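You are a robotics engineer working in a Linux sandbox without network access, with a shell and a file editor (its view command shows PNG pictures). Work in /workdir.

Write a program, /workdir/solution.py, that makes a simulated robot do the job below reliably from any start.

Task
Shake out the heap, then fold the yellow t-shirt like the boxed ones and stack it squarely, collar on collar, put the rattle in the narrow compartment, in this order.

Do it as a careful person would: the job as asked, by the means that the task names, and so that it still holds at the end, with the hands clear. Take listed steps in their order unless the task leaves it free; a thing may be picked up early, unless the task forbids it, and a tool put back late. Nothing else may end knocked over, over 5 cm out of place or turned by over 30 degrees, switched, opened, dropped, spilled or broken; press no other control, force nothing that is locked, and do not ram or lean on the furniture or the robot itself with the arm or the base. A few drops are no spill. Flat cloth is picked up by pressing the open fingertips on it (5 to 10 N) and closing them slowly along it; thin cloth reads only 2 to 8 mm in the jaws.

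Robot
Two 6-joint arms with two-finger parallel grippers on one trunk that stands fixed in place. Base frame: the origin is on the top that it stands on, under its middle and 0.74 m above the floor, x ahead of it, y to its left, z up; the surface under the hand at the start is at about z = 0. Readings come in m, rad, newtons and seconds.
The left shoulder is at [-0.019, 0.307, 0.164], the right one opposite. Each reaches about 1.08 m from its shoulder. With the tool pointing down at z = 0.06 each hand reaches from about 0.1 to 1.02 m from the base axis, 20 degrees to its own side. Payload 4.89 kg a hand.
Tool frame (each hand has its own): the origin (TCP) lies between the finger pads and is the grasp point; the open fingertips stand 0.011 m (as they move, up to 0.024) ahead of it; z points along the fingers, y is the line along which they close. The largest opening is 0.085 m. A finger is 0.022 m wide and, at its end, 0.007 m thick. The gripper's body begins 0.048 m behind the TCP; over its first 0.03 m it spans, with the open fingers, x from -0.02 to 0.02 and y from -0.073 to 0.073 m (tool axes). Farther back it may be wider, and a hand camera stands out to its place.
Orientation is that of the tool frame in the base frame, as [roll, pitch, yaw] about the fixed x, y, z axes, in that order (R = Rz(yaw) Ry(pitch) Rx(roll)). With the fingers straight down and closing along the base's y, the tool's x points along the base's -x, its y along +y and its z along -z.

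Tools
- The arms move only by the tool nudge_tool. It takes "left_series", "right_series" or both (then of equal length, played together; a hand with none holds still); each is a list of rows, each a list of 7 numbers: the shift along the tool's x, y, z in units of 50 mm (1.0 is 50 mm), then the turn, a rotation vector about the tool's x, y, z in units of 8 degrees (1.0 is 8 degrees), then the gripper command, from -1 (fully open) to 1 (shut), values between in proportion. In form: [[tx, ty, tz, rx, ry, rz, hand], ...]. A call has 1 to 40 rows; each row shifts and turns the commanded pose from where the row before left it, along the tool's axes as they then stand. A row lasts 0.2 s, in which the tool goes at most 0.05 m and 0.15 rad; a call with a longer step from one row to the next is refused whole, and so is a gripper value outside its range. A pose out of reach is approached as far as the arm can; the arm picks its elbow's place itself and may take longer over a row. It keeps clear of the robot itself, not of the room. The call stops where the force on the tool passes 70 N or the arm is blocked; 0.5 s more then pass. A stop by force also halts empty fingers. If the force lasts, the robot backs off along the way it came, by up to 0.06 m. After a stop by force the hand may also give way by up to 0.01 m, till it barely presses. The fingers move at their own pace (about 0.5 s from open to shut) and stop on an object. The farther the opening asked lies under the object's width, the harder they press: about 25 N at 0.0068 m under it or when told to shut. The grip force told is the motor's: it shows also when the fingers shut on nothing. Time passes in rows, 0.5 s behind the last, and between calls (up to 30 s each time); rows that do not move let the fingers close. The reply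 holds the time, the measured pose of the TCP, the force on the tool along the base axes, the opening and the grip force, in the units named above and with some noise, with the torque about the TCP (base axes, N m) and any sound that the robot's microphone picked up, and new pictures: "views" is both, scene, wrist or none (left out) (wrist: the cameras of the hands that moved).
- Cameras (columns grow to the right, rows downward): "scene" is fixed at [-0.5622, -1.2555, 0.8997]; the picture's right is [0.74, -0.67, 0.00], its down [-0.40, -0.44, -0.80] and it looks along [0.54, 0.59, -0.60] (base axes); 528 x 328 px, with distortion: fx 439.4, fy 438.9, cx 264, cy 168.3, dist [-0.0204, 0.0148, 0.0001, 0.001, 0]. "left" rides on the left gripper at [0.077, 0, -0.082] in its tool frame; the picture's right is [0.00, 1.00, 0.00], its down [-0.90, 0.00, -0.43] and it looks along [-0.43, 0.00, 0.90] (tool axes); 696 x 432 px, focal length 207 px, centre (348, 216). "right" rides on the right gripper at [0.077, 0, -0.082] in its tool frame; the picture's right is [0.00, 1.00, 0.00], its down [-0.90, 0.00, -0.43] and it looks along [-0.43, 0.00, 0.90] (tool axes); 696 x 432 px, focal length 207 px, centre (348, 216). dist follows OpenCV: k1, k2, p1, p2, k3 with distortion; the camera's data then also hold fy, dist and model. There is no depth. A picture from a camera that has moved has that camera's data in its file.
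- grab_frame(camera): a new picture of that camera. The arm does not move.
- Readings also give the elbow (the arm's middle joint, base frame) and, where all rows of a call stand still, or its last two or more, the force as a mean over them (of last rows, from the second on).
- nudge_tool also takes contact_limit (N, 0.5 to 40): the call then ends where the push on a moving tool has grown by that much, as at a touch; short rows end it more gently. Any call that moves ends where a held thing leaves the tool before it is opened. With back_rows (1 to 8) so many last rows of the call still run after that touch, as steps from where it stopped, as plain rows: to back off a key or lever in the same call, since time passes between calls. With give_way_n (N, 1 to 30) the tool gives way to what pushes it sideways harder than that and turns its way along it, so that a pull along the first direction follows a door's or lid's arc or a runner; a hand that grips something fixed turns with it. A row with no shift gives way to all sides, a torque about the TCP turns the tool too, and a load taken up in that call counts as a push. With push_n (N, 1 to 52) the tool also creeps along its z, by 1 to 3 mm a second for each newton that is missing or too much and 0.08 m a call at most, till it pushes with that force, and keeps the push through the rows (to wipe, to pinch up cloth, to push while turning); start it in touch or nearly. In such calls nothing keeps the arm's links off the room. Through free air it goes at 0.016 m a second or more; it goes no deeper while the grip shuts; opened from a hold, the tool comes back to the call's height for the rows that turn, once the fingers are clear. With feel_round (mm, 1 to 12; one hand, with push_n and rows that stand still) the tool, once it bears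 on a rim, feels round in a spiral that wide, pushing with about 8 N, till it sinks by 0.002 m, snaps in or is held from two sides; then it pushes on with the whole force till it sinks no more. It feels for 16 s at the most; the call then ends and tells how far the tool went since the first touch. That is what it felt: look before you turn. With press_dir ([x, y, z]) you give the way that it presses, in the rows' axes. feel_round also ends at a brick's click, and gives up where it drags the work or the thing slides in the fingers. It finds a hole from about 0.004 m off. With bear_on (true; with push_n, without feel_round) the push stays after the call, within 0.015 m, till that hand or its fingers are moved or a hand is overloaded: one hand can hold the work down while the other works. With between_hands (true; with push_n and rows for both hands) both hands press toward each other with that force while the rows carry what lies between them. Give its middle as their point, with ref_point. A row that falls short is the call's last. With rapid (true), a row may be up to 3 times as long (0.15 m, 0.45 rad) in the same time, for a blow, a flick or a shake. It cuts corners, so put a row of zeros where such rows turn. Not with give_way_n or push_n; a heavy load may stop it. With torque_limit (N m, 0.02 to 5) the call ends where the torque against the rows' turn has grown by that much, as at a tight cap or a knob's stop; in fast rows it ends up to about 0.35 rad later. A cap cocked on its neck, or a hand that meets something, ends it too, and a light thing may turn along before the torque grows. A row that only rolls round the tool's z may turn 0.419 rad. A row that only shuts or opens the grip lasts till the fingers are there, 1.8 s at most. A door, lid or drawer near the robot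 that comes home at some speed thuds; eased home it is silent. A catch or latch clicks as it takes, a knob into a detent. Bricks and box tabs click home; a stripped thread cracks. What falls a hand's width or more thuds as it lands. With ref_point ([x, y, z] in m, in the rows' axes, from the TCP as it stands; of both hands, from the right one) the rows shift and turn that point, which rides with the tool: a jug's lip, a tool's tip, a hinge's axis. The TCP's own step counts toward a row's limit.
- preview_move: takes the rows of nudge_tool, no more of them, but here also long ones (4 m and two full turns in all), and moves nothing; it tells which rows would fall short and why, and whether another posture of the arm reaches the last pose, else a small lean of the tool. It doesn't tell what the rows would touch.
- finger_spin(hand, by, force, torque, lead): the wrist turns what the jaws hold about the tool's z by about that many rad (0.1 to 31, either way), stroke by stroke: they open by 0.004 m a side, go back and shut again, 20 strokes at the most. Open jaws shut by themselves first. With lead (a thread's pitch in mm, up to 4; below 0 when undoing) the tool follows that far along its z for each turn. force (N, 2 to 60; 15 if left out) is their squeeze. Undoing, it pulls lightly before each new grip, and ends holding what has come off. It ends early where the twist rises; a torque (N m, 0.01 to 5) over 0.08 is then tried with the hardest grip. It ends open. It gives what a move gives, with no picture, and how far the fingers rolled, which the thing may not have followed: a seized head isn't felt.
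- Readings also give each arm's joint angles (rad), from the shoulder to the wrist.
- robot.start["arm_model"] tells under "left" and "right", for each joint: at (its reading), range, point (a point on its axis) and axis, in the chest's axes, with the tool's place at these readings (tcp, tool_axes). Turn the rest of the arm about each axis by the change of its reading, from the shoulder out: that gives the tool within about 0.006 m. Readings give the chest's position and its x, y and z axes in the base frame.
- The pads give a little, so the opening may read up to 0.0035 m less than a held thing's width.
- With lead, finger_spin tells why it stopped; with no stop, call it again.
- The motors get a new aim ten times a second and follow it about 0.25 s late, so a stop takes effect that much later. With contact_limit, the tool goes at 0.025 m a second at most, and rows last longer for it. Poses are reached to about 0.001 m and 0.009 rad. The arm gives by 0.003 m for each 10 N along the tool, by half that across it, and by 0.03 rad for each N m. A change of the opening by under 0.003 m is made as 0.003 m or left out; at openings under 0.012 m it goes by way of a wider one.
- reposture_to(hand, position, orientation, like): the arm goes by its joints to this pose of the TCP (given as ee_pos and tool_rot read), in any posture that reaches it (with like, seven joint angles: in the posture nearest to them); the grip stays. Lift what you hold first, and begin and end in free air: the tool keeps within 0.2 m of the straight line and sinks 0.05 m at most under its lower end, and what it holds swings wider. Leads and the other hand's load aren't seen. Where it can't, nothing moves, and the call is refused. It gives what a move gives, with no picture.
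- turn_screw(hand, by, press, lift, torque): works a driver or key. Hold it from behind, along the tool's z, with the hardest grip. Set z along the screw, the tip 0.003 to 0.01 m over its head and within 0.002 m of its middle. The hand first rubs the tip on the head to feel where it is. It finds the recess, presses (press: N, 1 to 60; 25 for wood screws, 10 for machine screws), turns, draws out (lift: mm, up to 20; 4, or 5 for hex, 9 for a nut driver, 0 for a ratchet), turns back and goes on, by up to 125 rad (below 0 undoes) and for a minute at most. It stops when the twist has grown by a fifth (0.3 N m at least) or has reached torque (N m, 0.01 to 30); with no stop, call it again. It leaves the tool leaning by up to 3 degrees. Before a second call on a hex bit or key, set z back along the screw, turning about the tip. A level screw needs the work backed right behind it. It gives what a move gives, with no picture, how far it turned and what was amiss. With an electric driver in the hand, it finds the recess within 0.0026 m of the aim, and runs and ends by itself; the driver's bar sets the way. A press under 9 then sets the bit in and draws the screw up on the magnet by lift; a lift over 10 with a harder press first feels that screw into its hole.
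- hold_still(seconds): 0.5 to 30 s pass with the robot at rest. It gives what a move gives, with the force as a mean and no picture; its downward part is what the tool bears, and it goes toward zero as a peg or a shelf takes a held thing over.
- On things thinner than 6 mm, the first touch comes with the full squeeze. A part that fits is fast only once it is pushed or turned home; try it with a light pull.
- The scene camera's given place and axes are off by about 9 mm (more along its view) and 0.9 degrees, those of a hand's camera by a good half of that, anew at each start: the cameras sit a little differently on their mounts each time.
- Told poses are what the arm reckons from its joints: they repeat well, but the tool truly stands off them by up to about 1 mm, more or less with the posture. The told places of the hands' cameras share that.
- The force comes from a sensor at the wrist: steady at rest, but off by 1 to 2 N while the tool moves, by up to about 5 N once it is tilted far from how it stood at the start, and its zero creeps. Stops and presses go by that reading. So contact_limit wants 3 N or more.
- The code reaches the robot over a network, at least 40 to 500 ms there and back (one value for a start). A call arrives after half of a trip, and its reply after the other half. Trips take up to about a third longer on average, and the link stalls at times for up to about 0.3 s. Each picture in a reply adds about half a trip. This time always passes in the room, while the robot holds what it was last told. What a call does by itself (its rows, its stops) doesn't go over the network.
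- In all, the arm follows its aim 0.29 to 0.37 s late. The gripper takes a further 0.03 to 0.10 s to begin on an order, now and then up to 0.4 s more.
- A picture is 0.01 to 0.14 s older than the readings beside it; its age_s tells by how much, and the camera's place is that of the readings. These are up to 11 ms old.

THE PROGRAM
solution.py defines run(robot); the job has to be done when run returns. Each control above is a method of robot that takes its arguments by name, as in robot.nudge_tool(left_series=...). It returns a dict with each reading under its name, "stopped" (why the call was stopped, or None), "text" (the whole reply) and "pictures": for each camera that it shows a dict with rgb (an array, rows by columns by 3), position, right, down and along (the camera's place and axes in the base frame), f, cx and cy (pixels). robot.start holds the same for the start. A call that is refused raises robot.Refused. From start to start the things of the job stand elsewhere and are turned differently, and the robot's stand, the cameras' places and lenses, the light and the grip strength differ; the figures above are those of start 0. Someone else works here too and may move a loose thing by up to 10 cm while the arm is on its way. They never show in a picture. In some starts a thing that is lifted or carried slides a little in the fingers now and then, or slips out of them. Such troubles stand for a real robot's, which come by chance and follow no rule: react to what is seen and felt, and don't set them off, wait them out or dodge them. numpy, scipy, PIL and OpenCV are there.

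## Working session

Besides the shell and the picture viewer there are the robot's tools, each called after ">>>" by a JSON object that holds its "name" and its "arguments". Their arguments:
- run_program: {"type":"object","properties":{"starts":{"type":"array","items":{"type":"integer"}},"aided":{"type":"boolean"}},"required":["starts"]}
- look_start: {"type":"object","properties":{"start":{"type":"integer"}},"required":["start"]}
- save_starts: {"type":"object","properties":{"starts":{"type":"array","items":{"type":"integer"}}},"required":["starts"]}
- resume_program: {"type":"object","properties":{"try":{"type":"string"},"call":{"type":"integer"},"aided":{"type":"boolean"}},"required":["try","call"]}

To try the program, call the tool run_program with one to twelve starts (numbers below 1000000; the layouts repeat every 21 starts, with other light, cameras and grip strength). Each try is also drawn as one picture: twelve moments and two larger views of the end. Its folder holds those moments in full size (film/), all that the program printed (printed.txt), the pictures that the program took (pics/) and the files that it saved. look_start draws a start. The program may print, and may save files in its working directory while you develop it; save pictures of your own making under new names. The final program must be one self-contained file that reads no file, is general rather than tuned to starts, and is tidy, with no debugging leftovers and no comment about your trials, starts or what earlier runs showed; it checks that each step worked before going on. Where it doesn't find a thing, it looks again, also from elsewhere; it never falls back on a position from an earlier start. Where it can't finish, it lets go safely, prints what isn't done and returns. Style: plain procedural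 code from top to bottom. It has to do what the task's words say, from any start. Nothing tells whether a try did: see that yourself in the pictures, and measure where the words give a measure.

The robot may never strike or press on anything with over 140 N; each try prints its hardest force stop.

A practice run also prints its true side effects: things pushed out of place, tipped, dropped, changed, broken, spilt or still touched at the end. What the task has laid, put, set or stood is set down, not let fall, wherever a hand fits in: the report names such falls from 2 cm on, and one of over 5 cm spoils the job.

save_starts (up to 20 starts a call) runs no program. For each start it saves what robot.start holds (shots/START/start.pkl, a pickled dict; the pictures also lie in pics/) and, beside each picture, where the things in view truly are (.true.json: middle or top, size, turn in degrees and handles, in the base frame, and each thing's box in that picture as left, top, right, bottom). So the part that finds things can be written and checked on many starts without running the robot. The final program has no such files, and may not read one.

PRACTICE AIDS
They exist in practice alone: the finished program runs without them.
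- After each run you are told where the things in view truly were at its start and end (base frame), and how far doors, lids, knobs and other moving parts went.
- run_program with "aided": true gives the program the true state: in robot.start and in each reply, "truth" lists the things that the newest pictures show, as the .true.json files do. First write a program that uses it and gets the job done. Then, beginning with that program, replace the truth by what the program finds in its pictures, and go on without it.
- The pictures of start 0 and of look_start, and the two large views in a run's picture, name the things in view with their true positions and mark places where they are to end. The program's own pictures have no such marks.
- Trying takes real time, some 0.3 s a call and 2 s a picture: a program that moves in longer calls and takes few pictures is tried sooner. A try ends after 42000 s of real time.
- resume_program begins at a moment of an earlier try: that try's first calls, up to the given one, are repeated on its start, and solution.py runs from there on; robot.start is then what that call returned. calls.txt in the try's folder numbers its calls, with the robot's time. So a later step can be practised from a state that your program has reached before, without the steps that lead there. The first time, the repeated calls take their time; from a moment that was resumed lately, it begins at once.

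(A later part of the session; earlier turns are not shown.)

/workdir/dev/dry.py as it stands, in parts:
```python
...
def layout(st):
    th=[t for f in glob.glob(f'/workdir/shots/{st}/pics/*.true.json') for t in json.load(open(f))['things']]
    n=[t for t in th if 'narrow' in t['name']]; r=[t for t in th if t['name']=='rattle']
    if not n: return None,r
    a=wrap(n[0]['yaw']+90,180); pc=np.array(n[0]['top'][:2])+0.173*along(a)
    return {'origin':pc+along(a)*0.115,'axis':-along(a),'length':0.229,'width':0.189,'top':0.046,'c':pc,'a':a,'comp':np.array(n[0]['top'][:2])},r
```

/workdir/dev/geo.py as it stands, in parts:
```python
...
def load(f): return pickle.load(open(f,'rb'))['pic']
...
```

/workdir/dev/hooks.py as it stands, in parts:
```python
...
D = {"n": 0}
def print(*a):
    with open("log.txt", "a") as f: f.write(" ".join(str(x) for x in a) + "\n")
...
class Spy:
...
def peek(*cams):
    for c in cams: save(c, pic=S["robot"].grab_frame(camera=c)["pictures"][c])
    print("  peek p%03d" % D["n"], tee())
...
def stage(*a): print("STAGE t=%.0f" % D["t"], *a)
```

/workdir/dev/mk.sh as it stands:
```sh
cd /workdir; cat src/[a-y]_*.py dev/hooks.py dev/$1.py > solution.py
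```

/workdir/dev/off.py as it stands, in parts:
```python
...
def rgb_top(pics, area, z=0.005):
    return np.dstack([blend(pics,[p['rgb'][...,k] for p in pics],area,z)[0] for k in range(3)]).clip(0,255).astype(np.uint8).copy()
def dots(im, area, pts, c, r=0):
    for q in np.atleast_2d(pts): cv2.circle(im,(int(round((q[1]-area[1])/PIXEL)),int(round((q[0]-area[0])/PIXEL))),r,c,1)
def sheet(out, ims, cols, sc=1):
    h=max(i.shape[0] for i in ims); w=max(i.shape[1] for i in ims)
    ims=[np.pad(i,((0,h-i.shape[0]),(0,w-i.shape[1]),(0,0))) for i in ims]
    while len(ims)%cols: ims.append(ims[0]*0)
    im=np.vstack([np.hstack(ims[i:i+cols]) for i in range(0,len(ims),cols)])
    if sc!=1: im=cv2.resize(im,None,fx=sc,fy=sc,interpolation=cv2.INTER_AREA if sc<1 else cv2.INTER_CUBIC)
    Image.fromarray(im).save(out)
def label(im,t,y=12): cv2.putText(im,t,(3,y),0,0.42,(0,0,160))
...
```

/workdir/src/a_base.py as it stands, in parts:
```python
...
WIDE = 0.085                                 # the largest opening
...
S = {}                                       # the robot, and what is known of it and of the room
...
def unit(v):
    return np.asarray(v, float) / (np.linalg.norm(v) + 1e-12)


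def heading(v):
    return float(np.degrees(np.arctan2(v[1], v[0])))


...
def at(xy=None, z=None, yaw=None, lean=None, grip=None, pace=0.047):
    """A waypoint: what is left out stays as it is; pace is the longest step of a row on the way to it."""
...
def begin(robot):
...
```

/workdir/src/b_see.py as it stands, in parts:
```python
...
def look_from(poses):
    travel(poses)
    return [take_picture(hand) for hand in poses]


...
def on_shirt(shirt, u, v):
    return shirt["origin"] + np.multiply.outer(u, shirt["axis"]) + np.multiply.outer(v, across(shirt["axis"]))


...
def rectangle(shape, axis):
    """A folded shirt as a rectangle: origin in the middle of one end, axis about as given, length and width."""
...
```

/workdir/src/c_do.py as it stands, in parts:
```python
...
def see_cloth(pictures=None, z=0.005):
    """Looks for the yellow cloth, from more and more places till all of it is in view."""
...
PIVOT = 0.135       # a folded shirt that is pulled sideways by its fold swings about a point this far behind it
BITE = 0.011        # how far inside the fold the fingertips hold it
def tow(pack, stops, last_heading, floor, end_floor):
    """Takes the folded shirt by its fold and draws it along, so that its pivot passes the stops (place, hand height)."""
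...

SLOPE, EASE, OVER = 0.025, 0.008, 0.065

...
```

View /workdir/v/a.png

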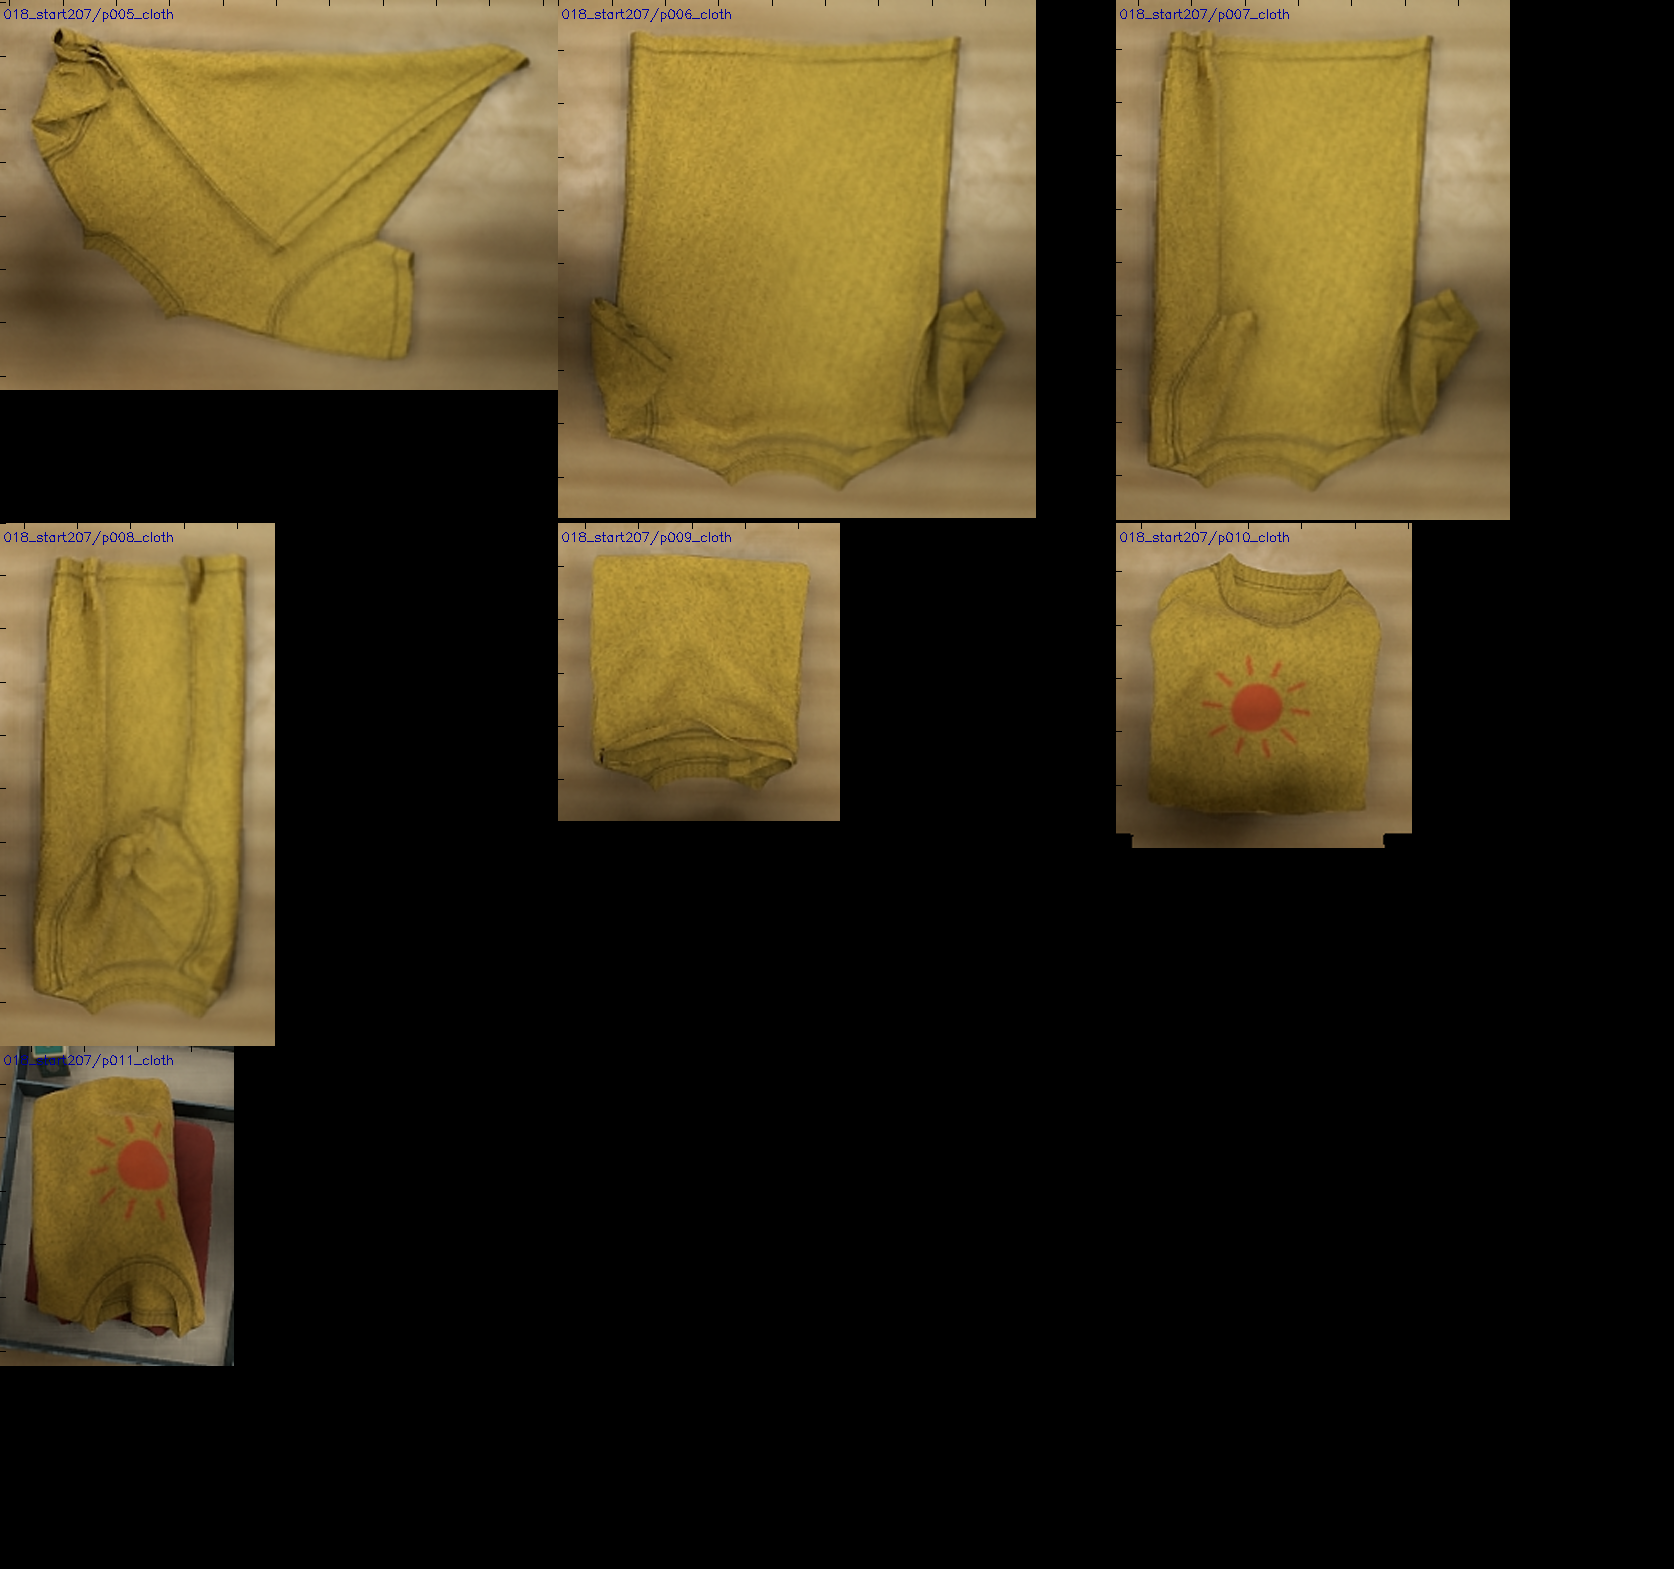

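View /workdir/runs/018_start207/film.png

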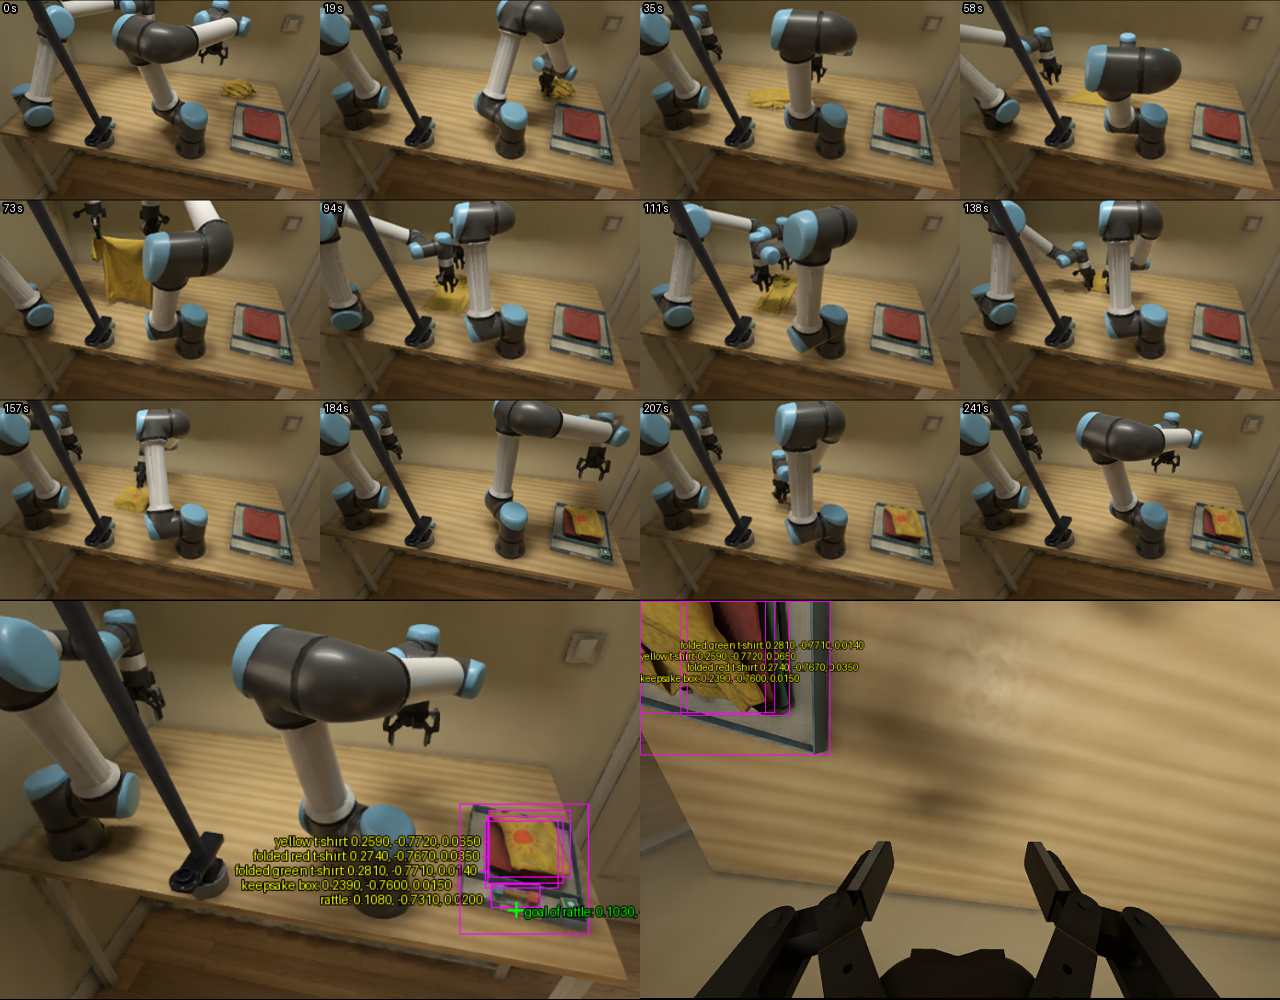

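```bash
cd /workdir; cat runs/018_start207/printed.txt | head -30; python3 - <<'E'
exec(open('/workdir/dev/dry.py').read())
for st in range(20):
    p,_=layout(st)
    if p: print(st,p['origin'],round(p['a'],1), 'wall', 0.693 if st in (1,6,7) else 0.745, 'room %.3f'%((0.693 if st in (1,6,7) else 0.745)-p['origin'][0]))
E
```

```text
0 [ 0.333 -0.776] 0.0 wall 0.745 room 0.412
1 [ 0.291 -0.727] -10.0 wall 0.693 room 0.402
2 [ 0.355 -0.686] -1.0 wall 0.745 room 0.390
3 [ 0.343 -0.767] -19.0 wall 0.745 room 0.402
4 [ 0.329 -0.783] -11.0 wall 0.745 room 0.416
5 [ 0.364 -0.664] 4.0 wall 0.745 room 0.381
6 [ 0.323 -0.776] 7.0 wall 0.693 room 0.370
7 [ 0.27  -0.649] 13.0 wall 0.693 room 0.423
8 [ 0.318 -0.69 ] -1.0 wall 0.745 room 0.427
9 [ 0.316 -0.69 ] -1.0 wall 0.745 room 0.429
10 [ 0.366 -0.667] 0.0 wall 0.745 room 0.379
11 [ 0.337 -0.649] 2.0 wall 0.745 room 0.408
12 [ 0.315 -0.783] -8.0 wall 0.745 room 0.430
13 [ 0.34  -0.716] 10.0 wall 0.745 room 0.405
14 [ 0.341 -0.723] -10.0 wall 0.745 room 0.404
15 [ 0.386 -0.676] -5.0 wall 0.745 room 0.359
16 [ 0.381 -0.695] -9.0 wall 0.745 room 0.364
17 [ 0.323 -0.649] 3.0 wall 0.745 room 0.422
18 [ 0.389 -0.777] -7.0 wall 0.745 room 0.356
19 [ 0.302 -0.654] 3.0 wall 0.745 room 0.443
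```

```bash
cd /workdir; cat > /tmp/t7.py <<'E'
exec(open('/workdir/dev/off.py').read())
ims=[]
for f in sorted(glob.glob('/workdir/runs/018*/p001_pile.pkl')+glob.glob('/workdir/runs/016*/p001_pile.pkl')):
    d=pickle.load(open(f,'rb')); area=(0.0,-1.1,0.78,-0.5); im=rgb_top(d['pictures'],area,0.0)
    for g in (-1.0,-0.9): dots(im,area,[(x,g) for x in np.arange(0,0.78,0.03)],(0,0,255),1)
    n=int(f.split('start')[1][:3]); label(im,'%d L%d'%(n,n%21),30); ims.append((n%21,im))
ims=dict(ims); sheet('v/a.png',[ims[k] for k in sorted(ims)],6,0.6)
E
python3 /tmp/t7.py; cat runs/018_start207/printed.txt
```

```text
(no output)
```

View /workdir/v/a.png

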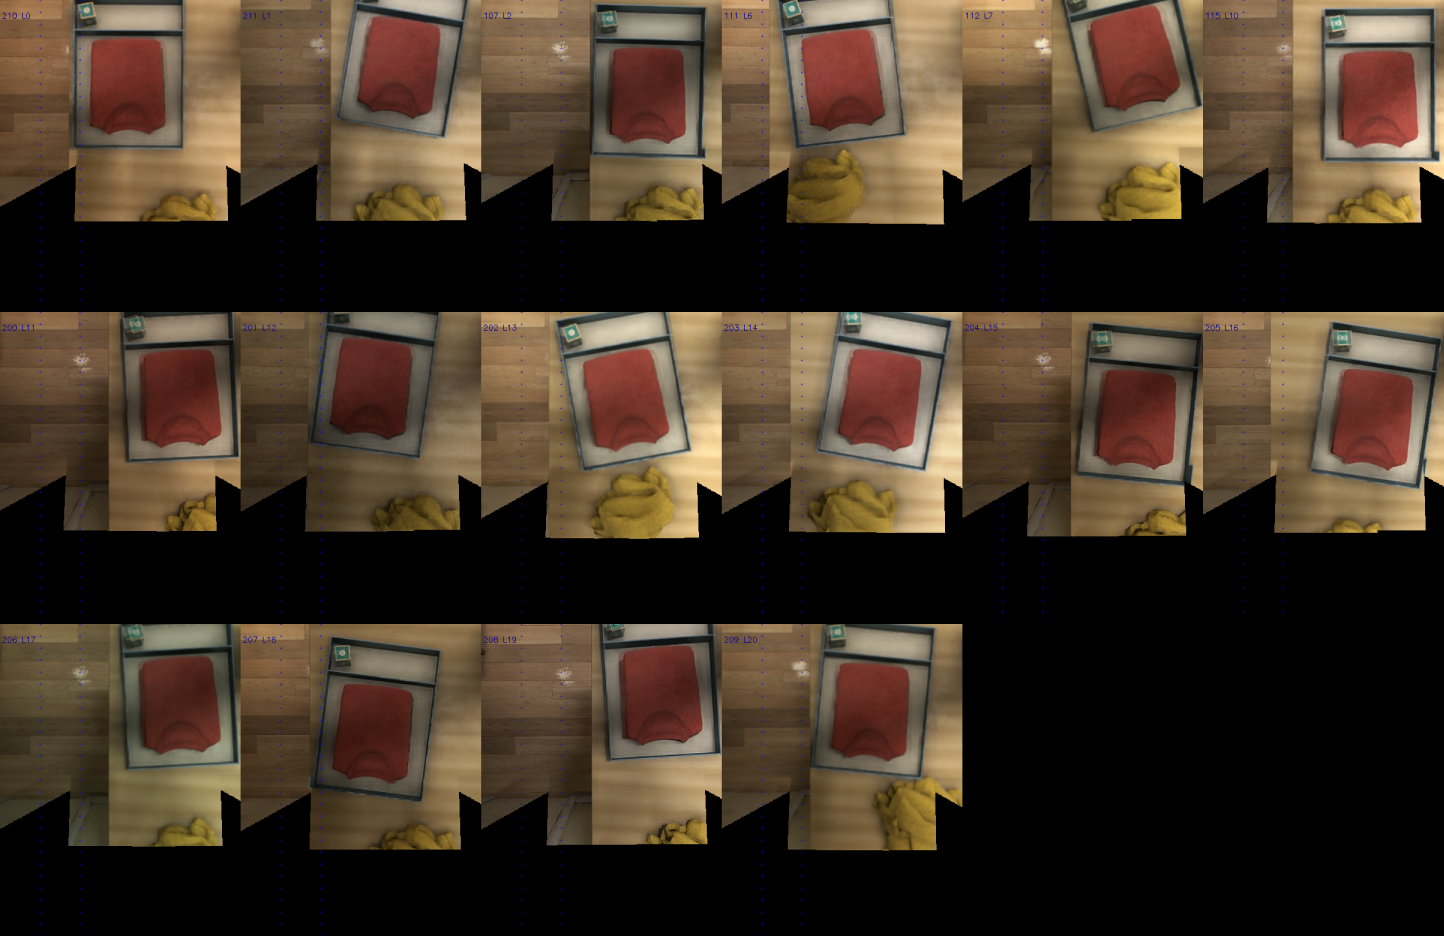

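```bash
cd /workdir; python3 - <<'E'
import re
s=open('src/c_do.py').read()
i=s.index('SLOPE, EASE, OVER =')
s=s[:i]+'''SLOPE, EASE, OVER, LOW = 0.025, 0.008, 0.033, 0.014


def stack(pack, pile):
    ahead = on_shirt(pile, -min(0.23, S["wall"] - 0.125 - pile["origin"][0]), 0.0)
    goal = on_shirt(pile, (pile["length"] + pack["length"]) / 2 - BITE - PIVOT + EASE / 2, 0.0)
    over = pile["top"] + OVER
    tow(pack, [(ahead + (-0.01, 0.27), LOW), (ahead, LOW), (ahead + 0.005 * pile["axis"], LOW), (ahead + 0.025 * pile["axis"], over), (goal, over)],
        heading(pile["axis"]), 0.0, pile["top"])
'''
open('src/c_do.py','w').write(s)
E
cat > dev/e10.py <<'E'
_move = move
def move(path, **o):
    if not D.get("watch") or len(path) > 1 or len(path["right"]) < 12: return _move(path, **o)
    pts = path["right"]
    for i in range(0, len(pts), 3):
        _move({"right": pts[i:i + 3]}); peek(*D["watch"])
def run(robot):
    begin(Spy(robot)); S["wall"] = 0.7345
    pile = {'origin': np.array([0.386, -0.777]), 'axis': unit([-0.995, 0.099]), 'length': 0.2266, 'width': 0.1866, 'top': 0.047}
    pack = {'origin': np.array([0.236, -0.03]), 'axis': unit([0.998, -0.058]), 'length': 0.2398, 'width': 0.2034}
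    try:
        D["watch"] = ["right"]
        stack(pack, pile)
        c = on_shirt(pile, 0.115, 0.0)
        cloth = see_cloth(look_from({"right": at(c + (0.10, 0), 0.22, 0, (-20, 0), WIDE)}), 0.058)
        stage("stacked", rectangle(cloth, pile["axis"]), pile)
        peek("scene")
    except Exception:
        print(traceback.format_exc())
E
sh dev/mk.sh e10
```

```text
(no output)
```

>>> {"name": "resume_program", "arguments": {"try": "018_start207", "call": 56, "aided": true}}

```text
start 207: the program ran to its end; ended at 194 s after 23 calls; force stops 0; side effects: none; picture: runs/019_start207/film.png
truly, at the start (base frame, m): yellow t-shirt middle [0.588, -0.674, 0.028], its own corners (two of the hem, then the upper outer ends) [[0.531, -0.643, 0.002], [0.54, -0.734, 0.002], [0.564, -0.767, 0.001], [0.563, -0.584, 0.001]], the middle of its top edge [0.682, -0.715, 0.002], 20% lying open; rattle middle [0.103, 0.037, 0.016], turned -86.0 degrees; narrow compartment top [0.103, -0.742, 0.004], turned -97.0 degrees; folded red t-shirt middle [0.274, -0.767, 0.035], turned -97.0 degrees; folded green t-shirt middle [0.281, -0.771, 0.014], turned -98.0 degrees; keepsake box middle [0.239, -0.76, 0.015], turned -97.0 degrees
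truly, at the end (base frame, m): yellow t-shirt middle [0.257, -0.76, 0.057], its own corners (two of the hem, then the upper outer ends) [[0.336, -0.704, 0.054], [0.341, -0.84, 0.052], [0.271, -0.749, 0.067], [0.302, -0.718, 0.062]], the middle of its top edge [0.38, -0.787, 0.047], 32% lying open; rattle middle [0.103, 0.037, 0.016], turned -86.0 degrees; narrow compartment top [0.103, -0.742, 0.004], turned -97.0 degrees; folded red t-shirt middle [0.273, -0.766, 0.035], turned -97.0 degrees; folded green t-shirt middle [0.28, -0.771, 0.014], turned -98.0 degrees; keepsake box middle [0.239, -0.76, 0.015], turned -97.0 degrees; toy cube middle [0.089, -0.841, 0.021], turned -85.0 degrees; light switch rocker middle [0.734, -0.9, 0.403], turned to 7.0 degrees (shut -7.0, open 7.0)
truly, parts that move: light switch rocker turns from -7 (shut) to 7 (open) degrees: 7 at the start, 7 to 7 on the way, 7 at the end
```

```bash
cd /workdir; cut -c1-230 runs/019_start207/log.txt; cat > dev/peeks.py <<'E'
# peeks.py out cols scale files... : wrist peeks as views from above round the shirt
exec(open('/workdir/dev/off.py').read())
out,cols,sc=sys.argv[1],int(sys.argv[2]),float(sys.argv[3]); ims=[]
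for f in sys.argv[4:]:
    d=pickle.load(open(f,'rb'))
    if 'pic' in d: im=d['pic']['rgb'].copy()
    else: im=d['pictures'][0]['rgb'].copy()
    label(im,f[5:-4],18); ims.append(im)
sheet(out,ims,cols,sc)
E
python3 dev/peeks.py v/a.png 3 0.75 runs/019_start207/p*.pkl
```

```text
  plan room 0.035 cpu 0.0 {'right': array([  0.457,  -0.043,   0.017,  86.674, -34.941,   2.031,   0.055])}  
  1 move 17 rows t=156.8 dt=4.6 real 17 l [0.42  0.36  0.224] w=0.0853 F=[-0.1, -0.1, -0.1] r [ 0.471 -0.044  0.036] w=0.0551 F=[-0.2, 2.3, -0.6] 
  2 move  1 rows t=158.0 dt=1.2 real 4 r [ 0.472 -0.044  0.034] w=0.0551 F=[-0.1, 3.0, 1.9] 
  3 move  1 rows t=159.2 dt=1.2 real 4 r [ 0.472 -0.044  0.032] w=0.0559 F=[1.0, 2.7, 3.3] 
  4 move  6 rows t=161.3 dt=2.1 real 55 r [ 0.478 -0.044  0.034] w=0.0036 F=[-0.8, 2.1, -0.6] 
  5 move  9 rows t=164.1 dt=2.8 real 80 r [ 0.432 -0.144  0.034] w=0.0036 F=[-1.0, 2.2, -0.7] 
  peek p001 {'centre': [0.364, -0.076, 0.014], 'corners': [[0.223, -0.08, 0.003], [0.371, -0.209, 0.028], [0.492, -0.071, 0.027], [0.343, 0.066, 0.006]], 'top_z': 0.04, 'own_corners': [[0.281, -0.088, 0.002], [0.353, 0.034, 0.002]
  7 move 20 rows t=169.5 dt=5.4 real 134 r [ 0.637 -0.672  0.031] w=0.0036 F=[-1.2, 0.6, 0.4] 
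  peek p002 {'centre': [0.624, -0.573, 0.013], 'corners': [[0.507, -0.485, 0.007], [0.547, -0.682, 0.027], [0.729, -0.649, 0.026], [0.698, -0.45, 0.007]], 'top_z': 0.039, 'own_corners': [[0.549, -0.514, 0.008], [0.687, -0.479, 0.0
  9 move 12 rows t=173.4 dt=3.9 real 68 r [ 0.578 -0.944  0.034] w=0.0036 F=[-1.4, 0.1, 1.1] 
  peek p003 {'centre': [0.6, -0.847, 0.013], 'corners': [[0.488, -0.922, 0.027], [0.672, -0.955, 0.033], [0.711, -0.757, 0.007], [0.52, -0.724, 0.007]], 'top_z': 0.037, 'own_corners': [[0.549, -0.766, 0.008], [0.691, -0.781, 0.003
 11 move  9 rows t=176.7 dt=3.3 real 49 r [ 0.489 -0.886  0.034] w=0.0036 F=[-1.0, -0.8, 1.2] 
  peek p004 {'centre': [0.563, -0.827, 0.013], 'corners': [[0.429, -0.822, 0.026], [0.552, -0.956, 0.025], [0.706, -0.821, 0.006], [0.572, -0.68, 0.007]], 'top_z': 0.038, 'own_corners': [[0.57, -0.733, 0.007], [0.677, -0.829, 0.00
 13 move  9 rows t=179.9 dt=3.2 real 83 r [ 0.46  -0.784  0.034] w=0.0036 F=[-1.1, -0.1, 0.3] 
  peek p005 {'centre': [0.553, -0.785, 0.013], 'corners': [[0.449, -0.7, 0.027], [0.465, -0.879, 0.025], [0.69, -0.842, 0.006], [0.648, -0.674, 0.006]], 'top_z': 0.039, 'own_corners': [[0.614, -0.715, 0.007], [0.641, -0.857, 0.003
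 15 move 10 rows t=183.3 dt=3.4 real 94 r [ 0.172 -0.755  0.099] w=0.0036 F=[0.1, 0.1, -0.4] 
  peek p006 {'centre': [0.275, -0.762, 0.06], 'corners': [[0.17, -0.85, 0.069], [0.36, -0.879, 0.055], [0.388, -0.672, 0.036], [0.185, -0.661, 0.075]], 'top_z': 0.096, 'own_corners': [[0.354, -0.705, 0.054], [0.359, -0.842, 0.051]
 17 move  4 rows t=185.6 dt=2.3 real 55 r [ 0.155 -0.754  0.08 ] w=0.0156 F=[-2.1, -0.2, 0.2] 
  peek p007 {'centre': [0.257, -0.76, 0.057], 'corners': [[0.151, -0.848, 0.061], [0.342, -0.877, 0.057], [0.373, -0.67, 0.042], [0.164, -0.659, 0.065]], 'top_z': 0.08, 'own_corners': [[0.336, -0.704, 0.054], [0.341, -0.84, 0.052]
 19 move  5 rows t=188.1 dt=2.5 real 37 r [ 0.125 -0.751  0.17 ] w=0.0296 F=[-0.4, 1.0, 0.1] 
  peek p008 {'centre': [0.257, -0.76, 0.057], 'corners': [[0.151, -0.848, 0.061], [0.342, -0.877, 0.057], [0.373, -0.67, 0.042], [0.164, -0.659, 0.063]], 'top_z': 0.08, 'own_corners': [[0.336, -0.704, 0.054], [0.341, -0.84, 0.052]
 21 move 17 rows t=192.9 dt=4.8 real 10 l [0.42  0.36  0.224] w=0.0853 F=[-0.1, 0.1, 0.0] r [ 0.38  -0.766  0.243] w=0.0853 F=[-1.0, 1.4, -0.7] 
  p009 cloth size 0.0454 whole True print 1063 {'centre': [0.257, -0.76, 0.057], 'corners': [[0.151, -0.848, 0.061], [0.342, -0.877, 0.057], [0.373, -0.67, 0.042], [0.164, -0.659, 0.063]], 'top_z': 0.08, 'own_corners': [[0.336, -0
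STAGE t=193 stacked {'origin': array([ 0.391, -0.773]), 'axis': array([-0.996,  0.091]), 'length': np.float64(0.24328094677804274), 'width': np.float64(0.20135308619963743)} {'origin': array([ 0.386, -0.777]), 'axis': array([-0.99
  peek p010 {'centre': [0.257, -0.76, 0.057], 'corners': [[0.151, -0.848, 0.061], [0.342, -0.877, 0.057], [0.373, -0.67, 0.042], [0.164, -0.659, 0.063]], 'top_z': 0.08, 'own_corners': [[0.336, -0.704, 0.054], [0.341, -0.84, 0.052]
```

View /workdir/v/a.png

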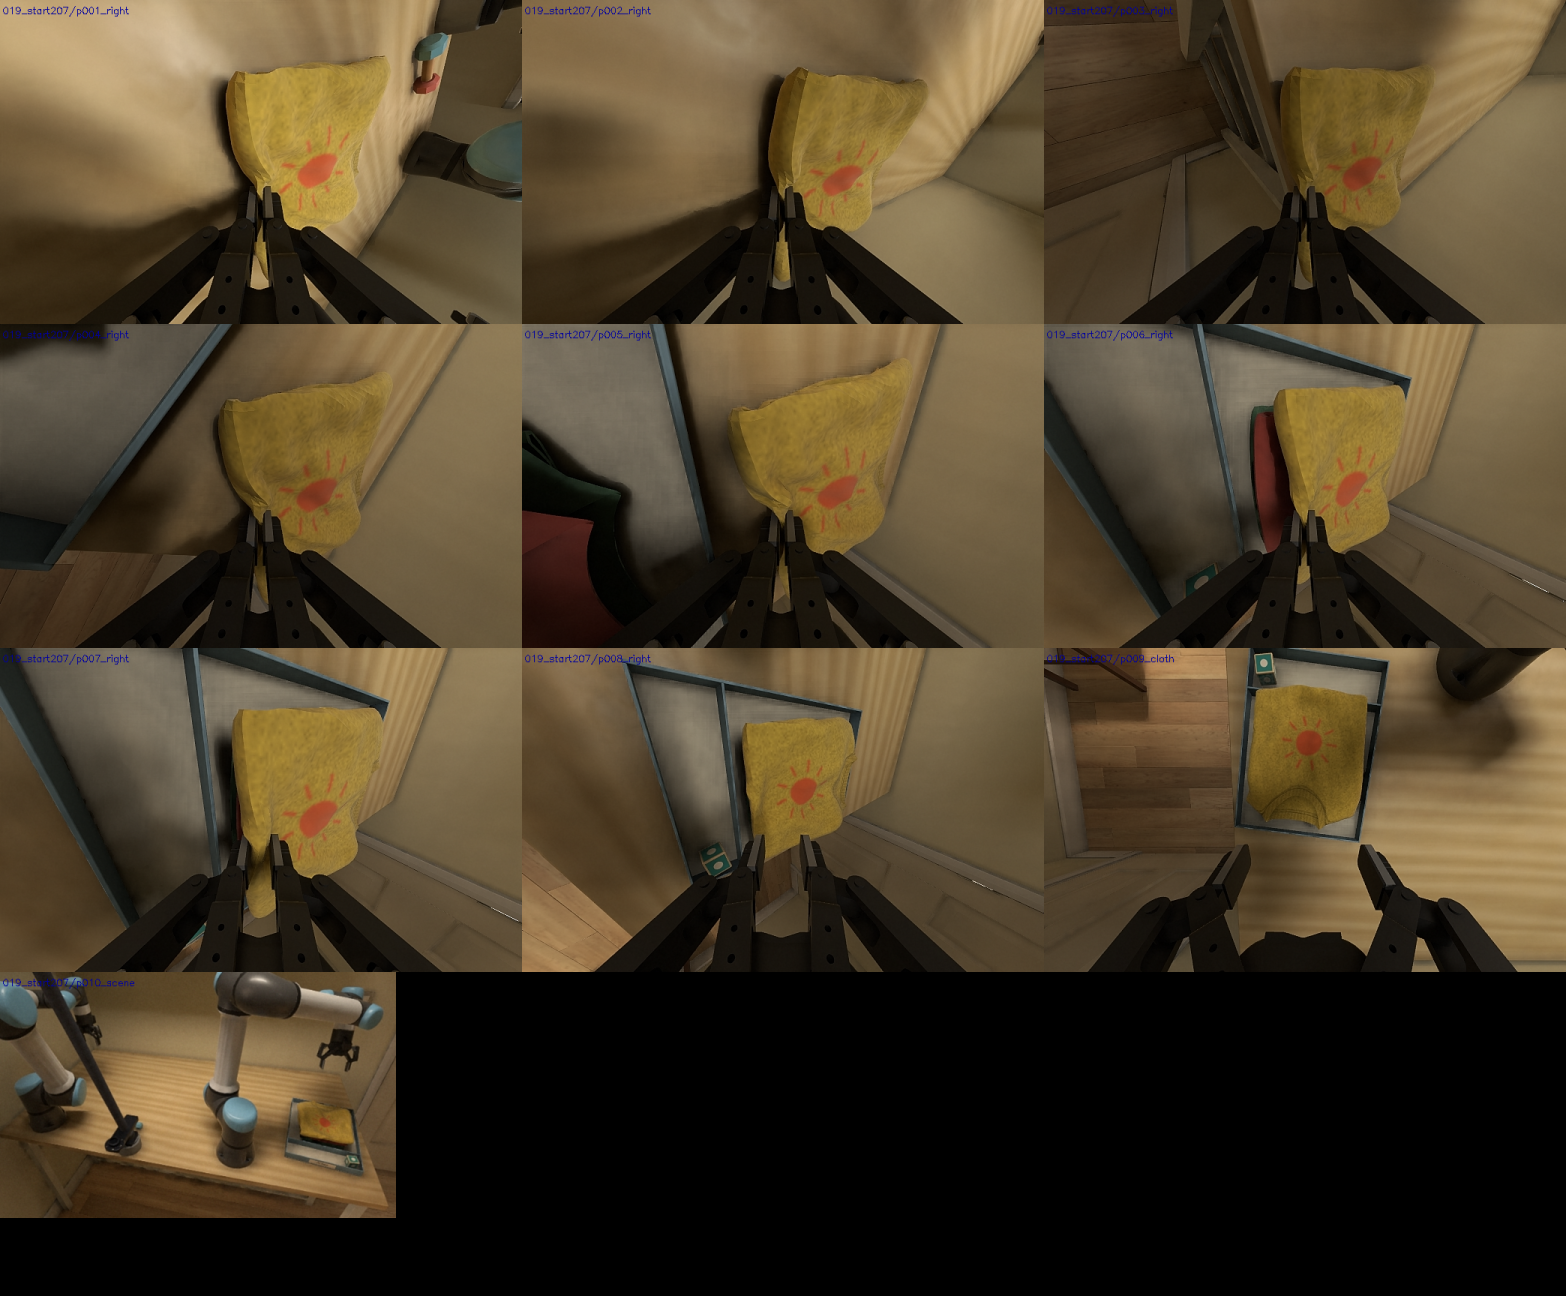

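```bash
cd /workdir; python3 dev/big.py v/a.png 3 2.4 runs/018_start207/p010_cloth.pkl runs/019_start207/p009_cloth.pkl runs/019_start207/p010_scene.pkl; python3 - <<'E'
import pickle
d=pickle.load(open('/workdir/runs/019_start207/p010_scene.pkl','rb'))
for t in d['truth']: print(t)
E
```

```text
{'name': 'yellow t-shirt', 'centre': [0.257, -0.76, 0.057], 'corners': [[0.151, -0.848, 0.061], [0.342, -0.877, 0.057], [0.373, -0.67, 0.042], [0.164, -0.659, 0.063]], 'top_z': 0.08, 'own_corners': [[0.336, -0.704, 0.054], [0.341, -0.84, 0.052], [0.271, -0.749, 0.067], [0.302, -0.718, 0.062]], 'lies_open': 0.32, 'neck': [0.38, -0.787, 0.047]}
{'name': 'rattle', 'centre': [0.103, 0.037, 0.016], 'size': [0.102, 0.031, 0.031], 'yaw': -86.0, 'tilt': 0, 'foot_top_z': [0.0, 0.031]}
{'name': 'narrow compartment', 'top': [0.103, -0.742, 0.004], 'size': [0.26, 0.076], 'yaw': -97.0}
{'name': 'folded red t-shirt', 'centre': [0.273, -0.766, 0.035], 'size': [0.189, 0.229, 0.021], 'yaw': -97.0, 'tilt': 0, 'foot_top_z': [0.025, 0.046]}
{'name': 'folded green t-shirt', 'centre': [0.28, -0.771, 0.014], 'size': [0.189, 0.229, 0.021], 'yaw': -98.0, 'tilt': 0, 'foot_top_z': [0.002, 0.026]}
{'name': 'keepsake box', 'centre': [0.239, -0.76, 0.015], 'size': [0.266, 0.356, 0.03], 'yaw': -97.0, 'tilt': 0, 'foot_top_z': [0.0, 0.03]}
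{'name': 'toy cube', 'centre': [0.089, -0.841, 0.021], 'size': [0.034, 0.034, 0.034], 'yaw': -85.0, 'tilt': 0, 'foot_top_z': [0.004, 0.038]}
{'name': 'light switch rocker', 'centre': [0.734, -0.9, 0.403], 'handles': [[0.735, -0.9, 0.383]], 'moves': 'turns', 'axis': [0.0, -1.0, 0.0], 'pivot': [0.735, -0.9, 0.403], 'now': 7.0, 'shut_open': [-7.0, 7.0]}
```

View /workdir/v/a.png

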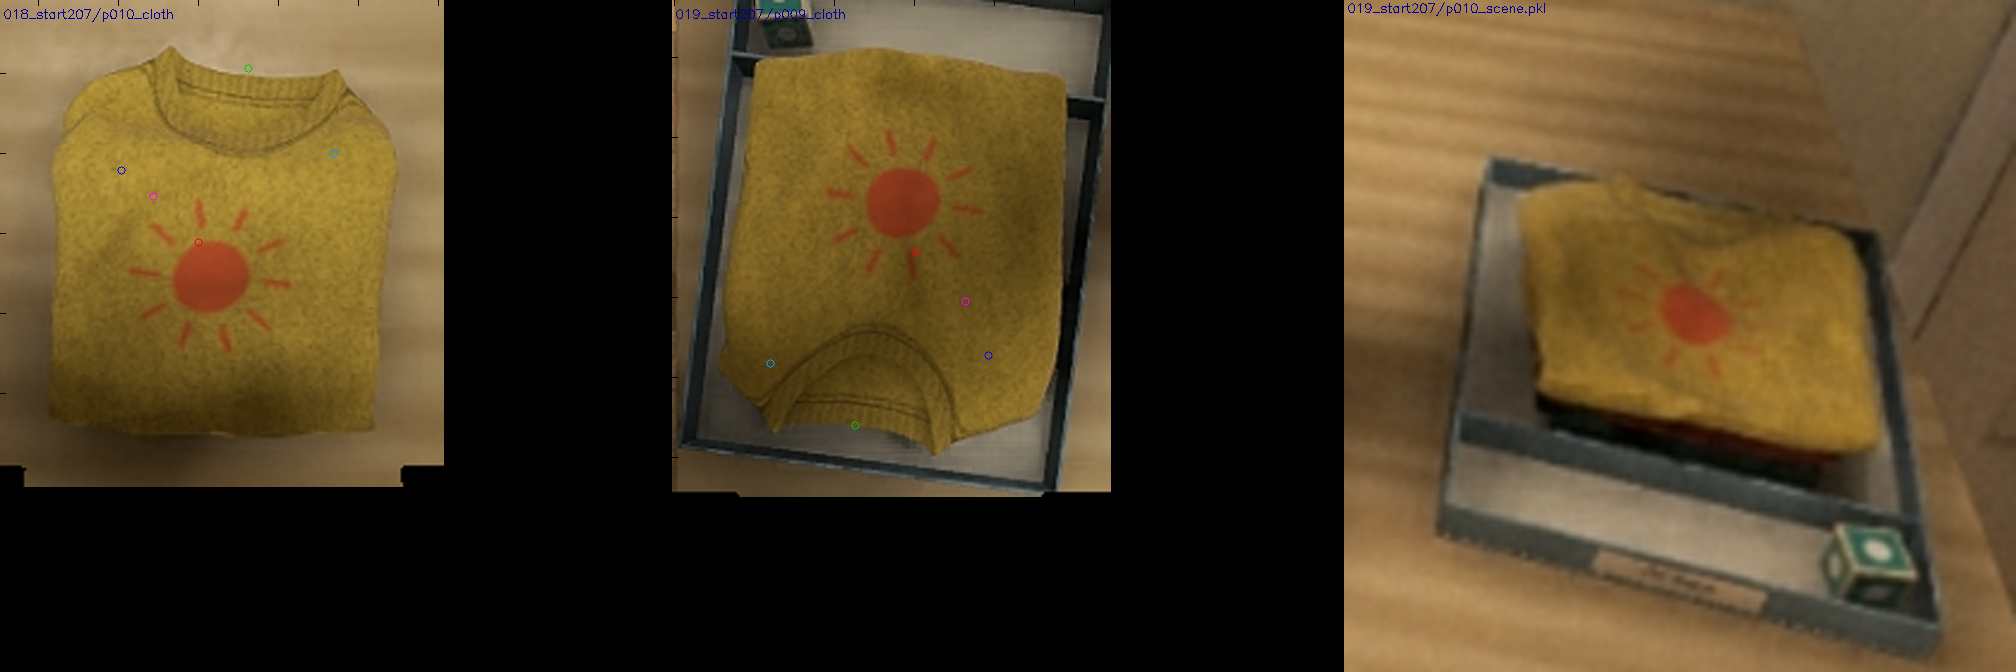

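```bash
cd /workdir; ls runs/018_start2*/p00[4-9]_cloth.pkl | wc -l; for n in 200 201 202 203 204 205 206 208 209 210 211; do echo $n $(grep -E "^HOLD|Trying" runs/018_start$n/log.txt | cut -d'|' -f1 | cut -c1-30 | tr '\n' ',') ; done; python3 dev/show.py v/a.png 6 0.72 $(for n in 200 201 202 203 204 205; do ls runs/018_start$n/p00[4-9]_cloth.pkl; done); python3 dev/show.py v/b.png 6 0.72 $(for n in 206 208 209 210 211; do ls runs/018_start$n/p00[4-9]_cloth.pkl; done)
```

```text
72
200 HOLD one end ,HOLD far ends ,HOLD one end ,HOLD far ends ,HOLD one end ,HOLD far ends ,
201 HOLD one end ,HOLD far ends ,HOLD one end ,HOLD far ends ,HOLD one end ,HOLD far ends ,
202 HOLD one end ,HOLD far ends ,HOLD one end ,HOLD far ends ,HOLD shoulders ,HOLD one end ,
203 HOLD one end ,HOLD far ends ,HOLD hem ,HOLD one end ,HOLD far ends ,HOLD one end ,
204 HOLD one end ,HOLD far ends ,HOLD shoulders ,HOLD one end ,HOLD far ends ,HOLD shoulders ,
205 HOLD one end ,HOLD far ends ,HOLD one end ,HOLD far ends ,Trying again: a hand lost the ,HOLD far ends ,HOLD one end ,
206 HOLD one end ,HOLD far ends ,HOLD hem ,HOLD one end ,HOLD far ends ,HOLD shoulders ,
208 HOLD one end ,HOLD far ends ,HOLD hem ,HOLD hem ,HOLD one end ,HOLD far ends ,
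209 HOLD one end ,HOLD far ends ,HOLD hem ,HOLD hem ,HOLD one end ,HOLD far ends ,
210 HOLD one end ,HOLD far ends ,HOLD one end ,HOLD far ends ,HOLD one end ,HOLD far ends ,
211 HOLD one end ,HOLD far ends ,HOLD shoulders ,HOLD hem ,Trying again: no clear way to ,HOLD hem ,Trying again: no clear way to ,HOLD one end ,
```

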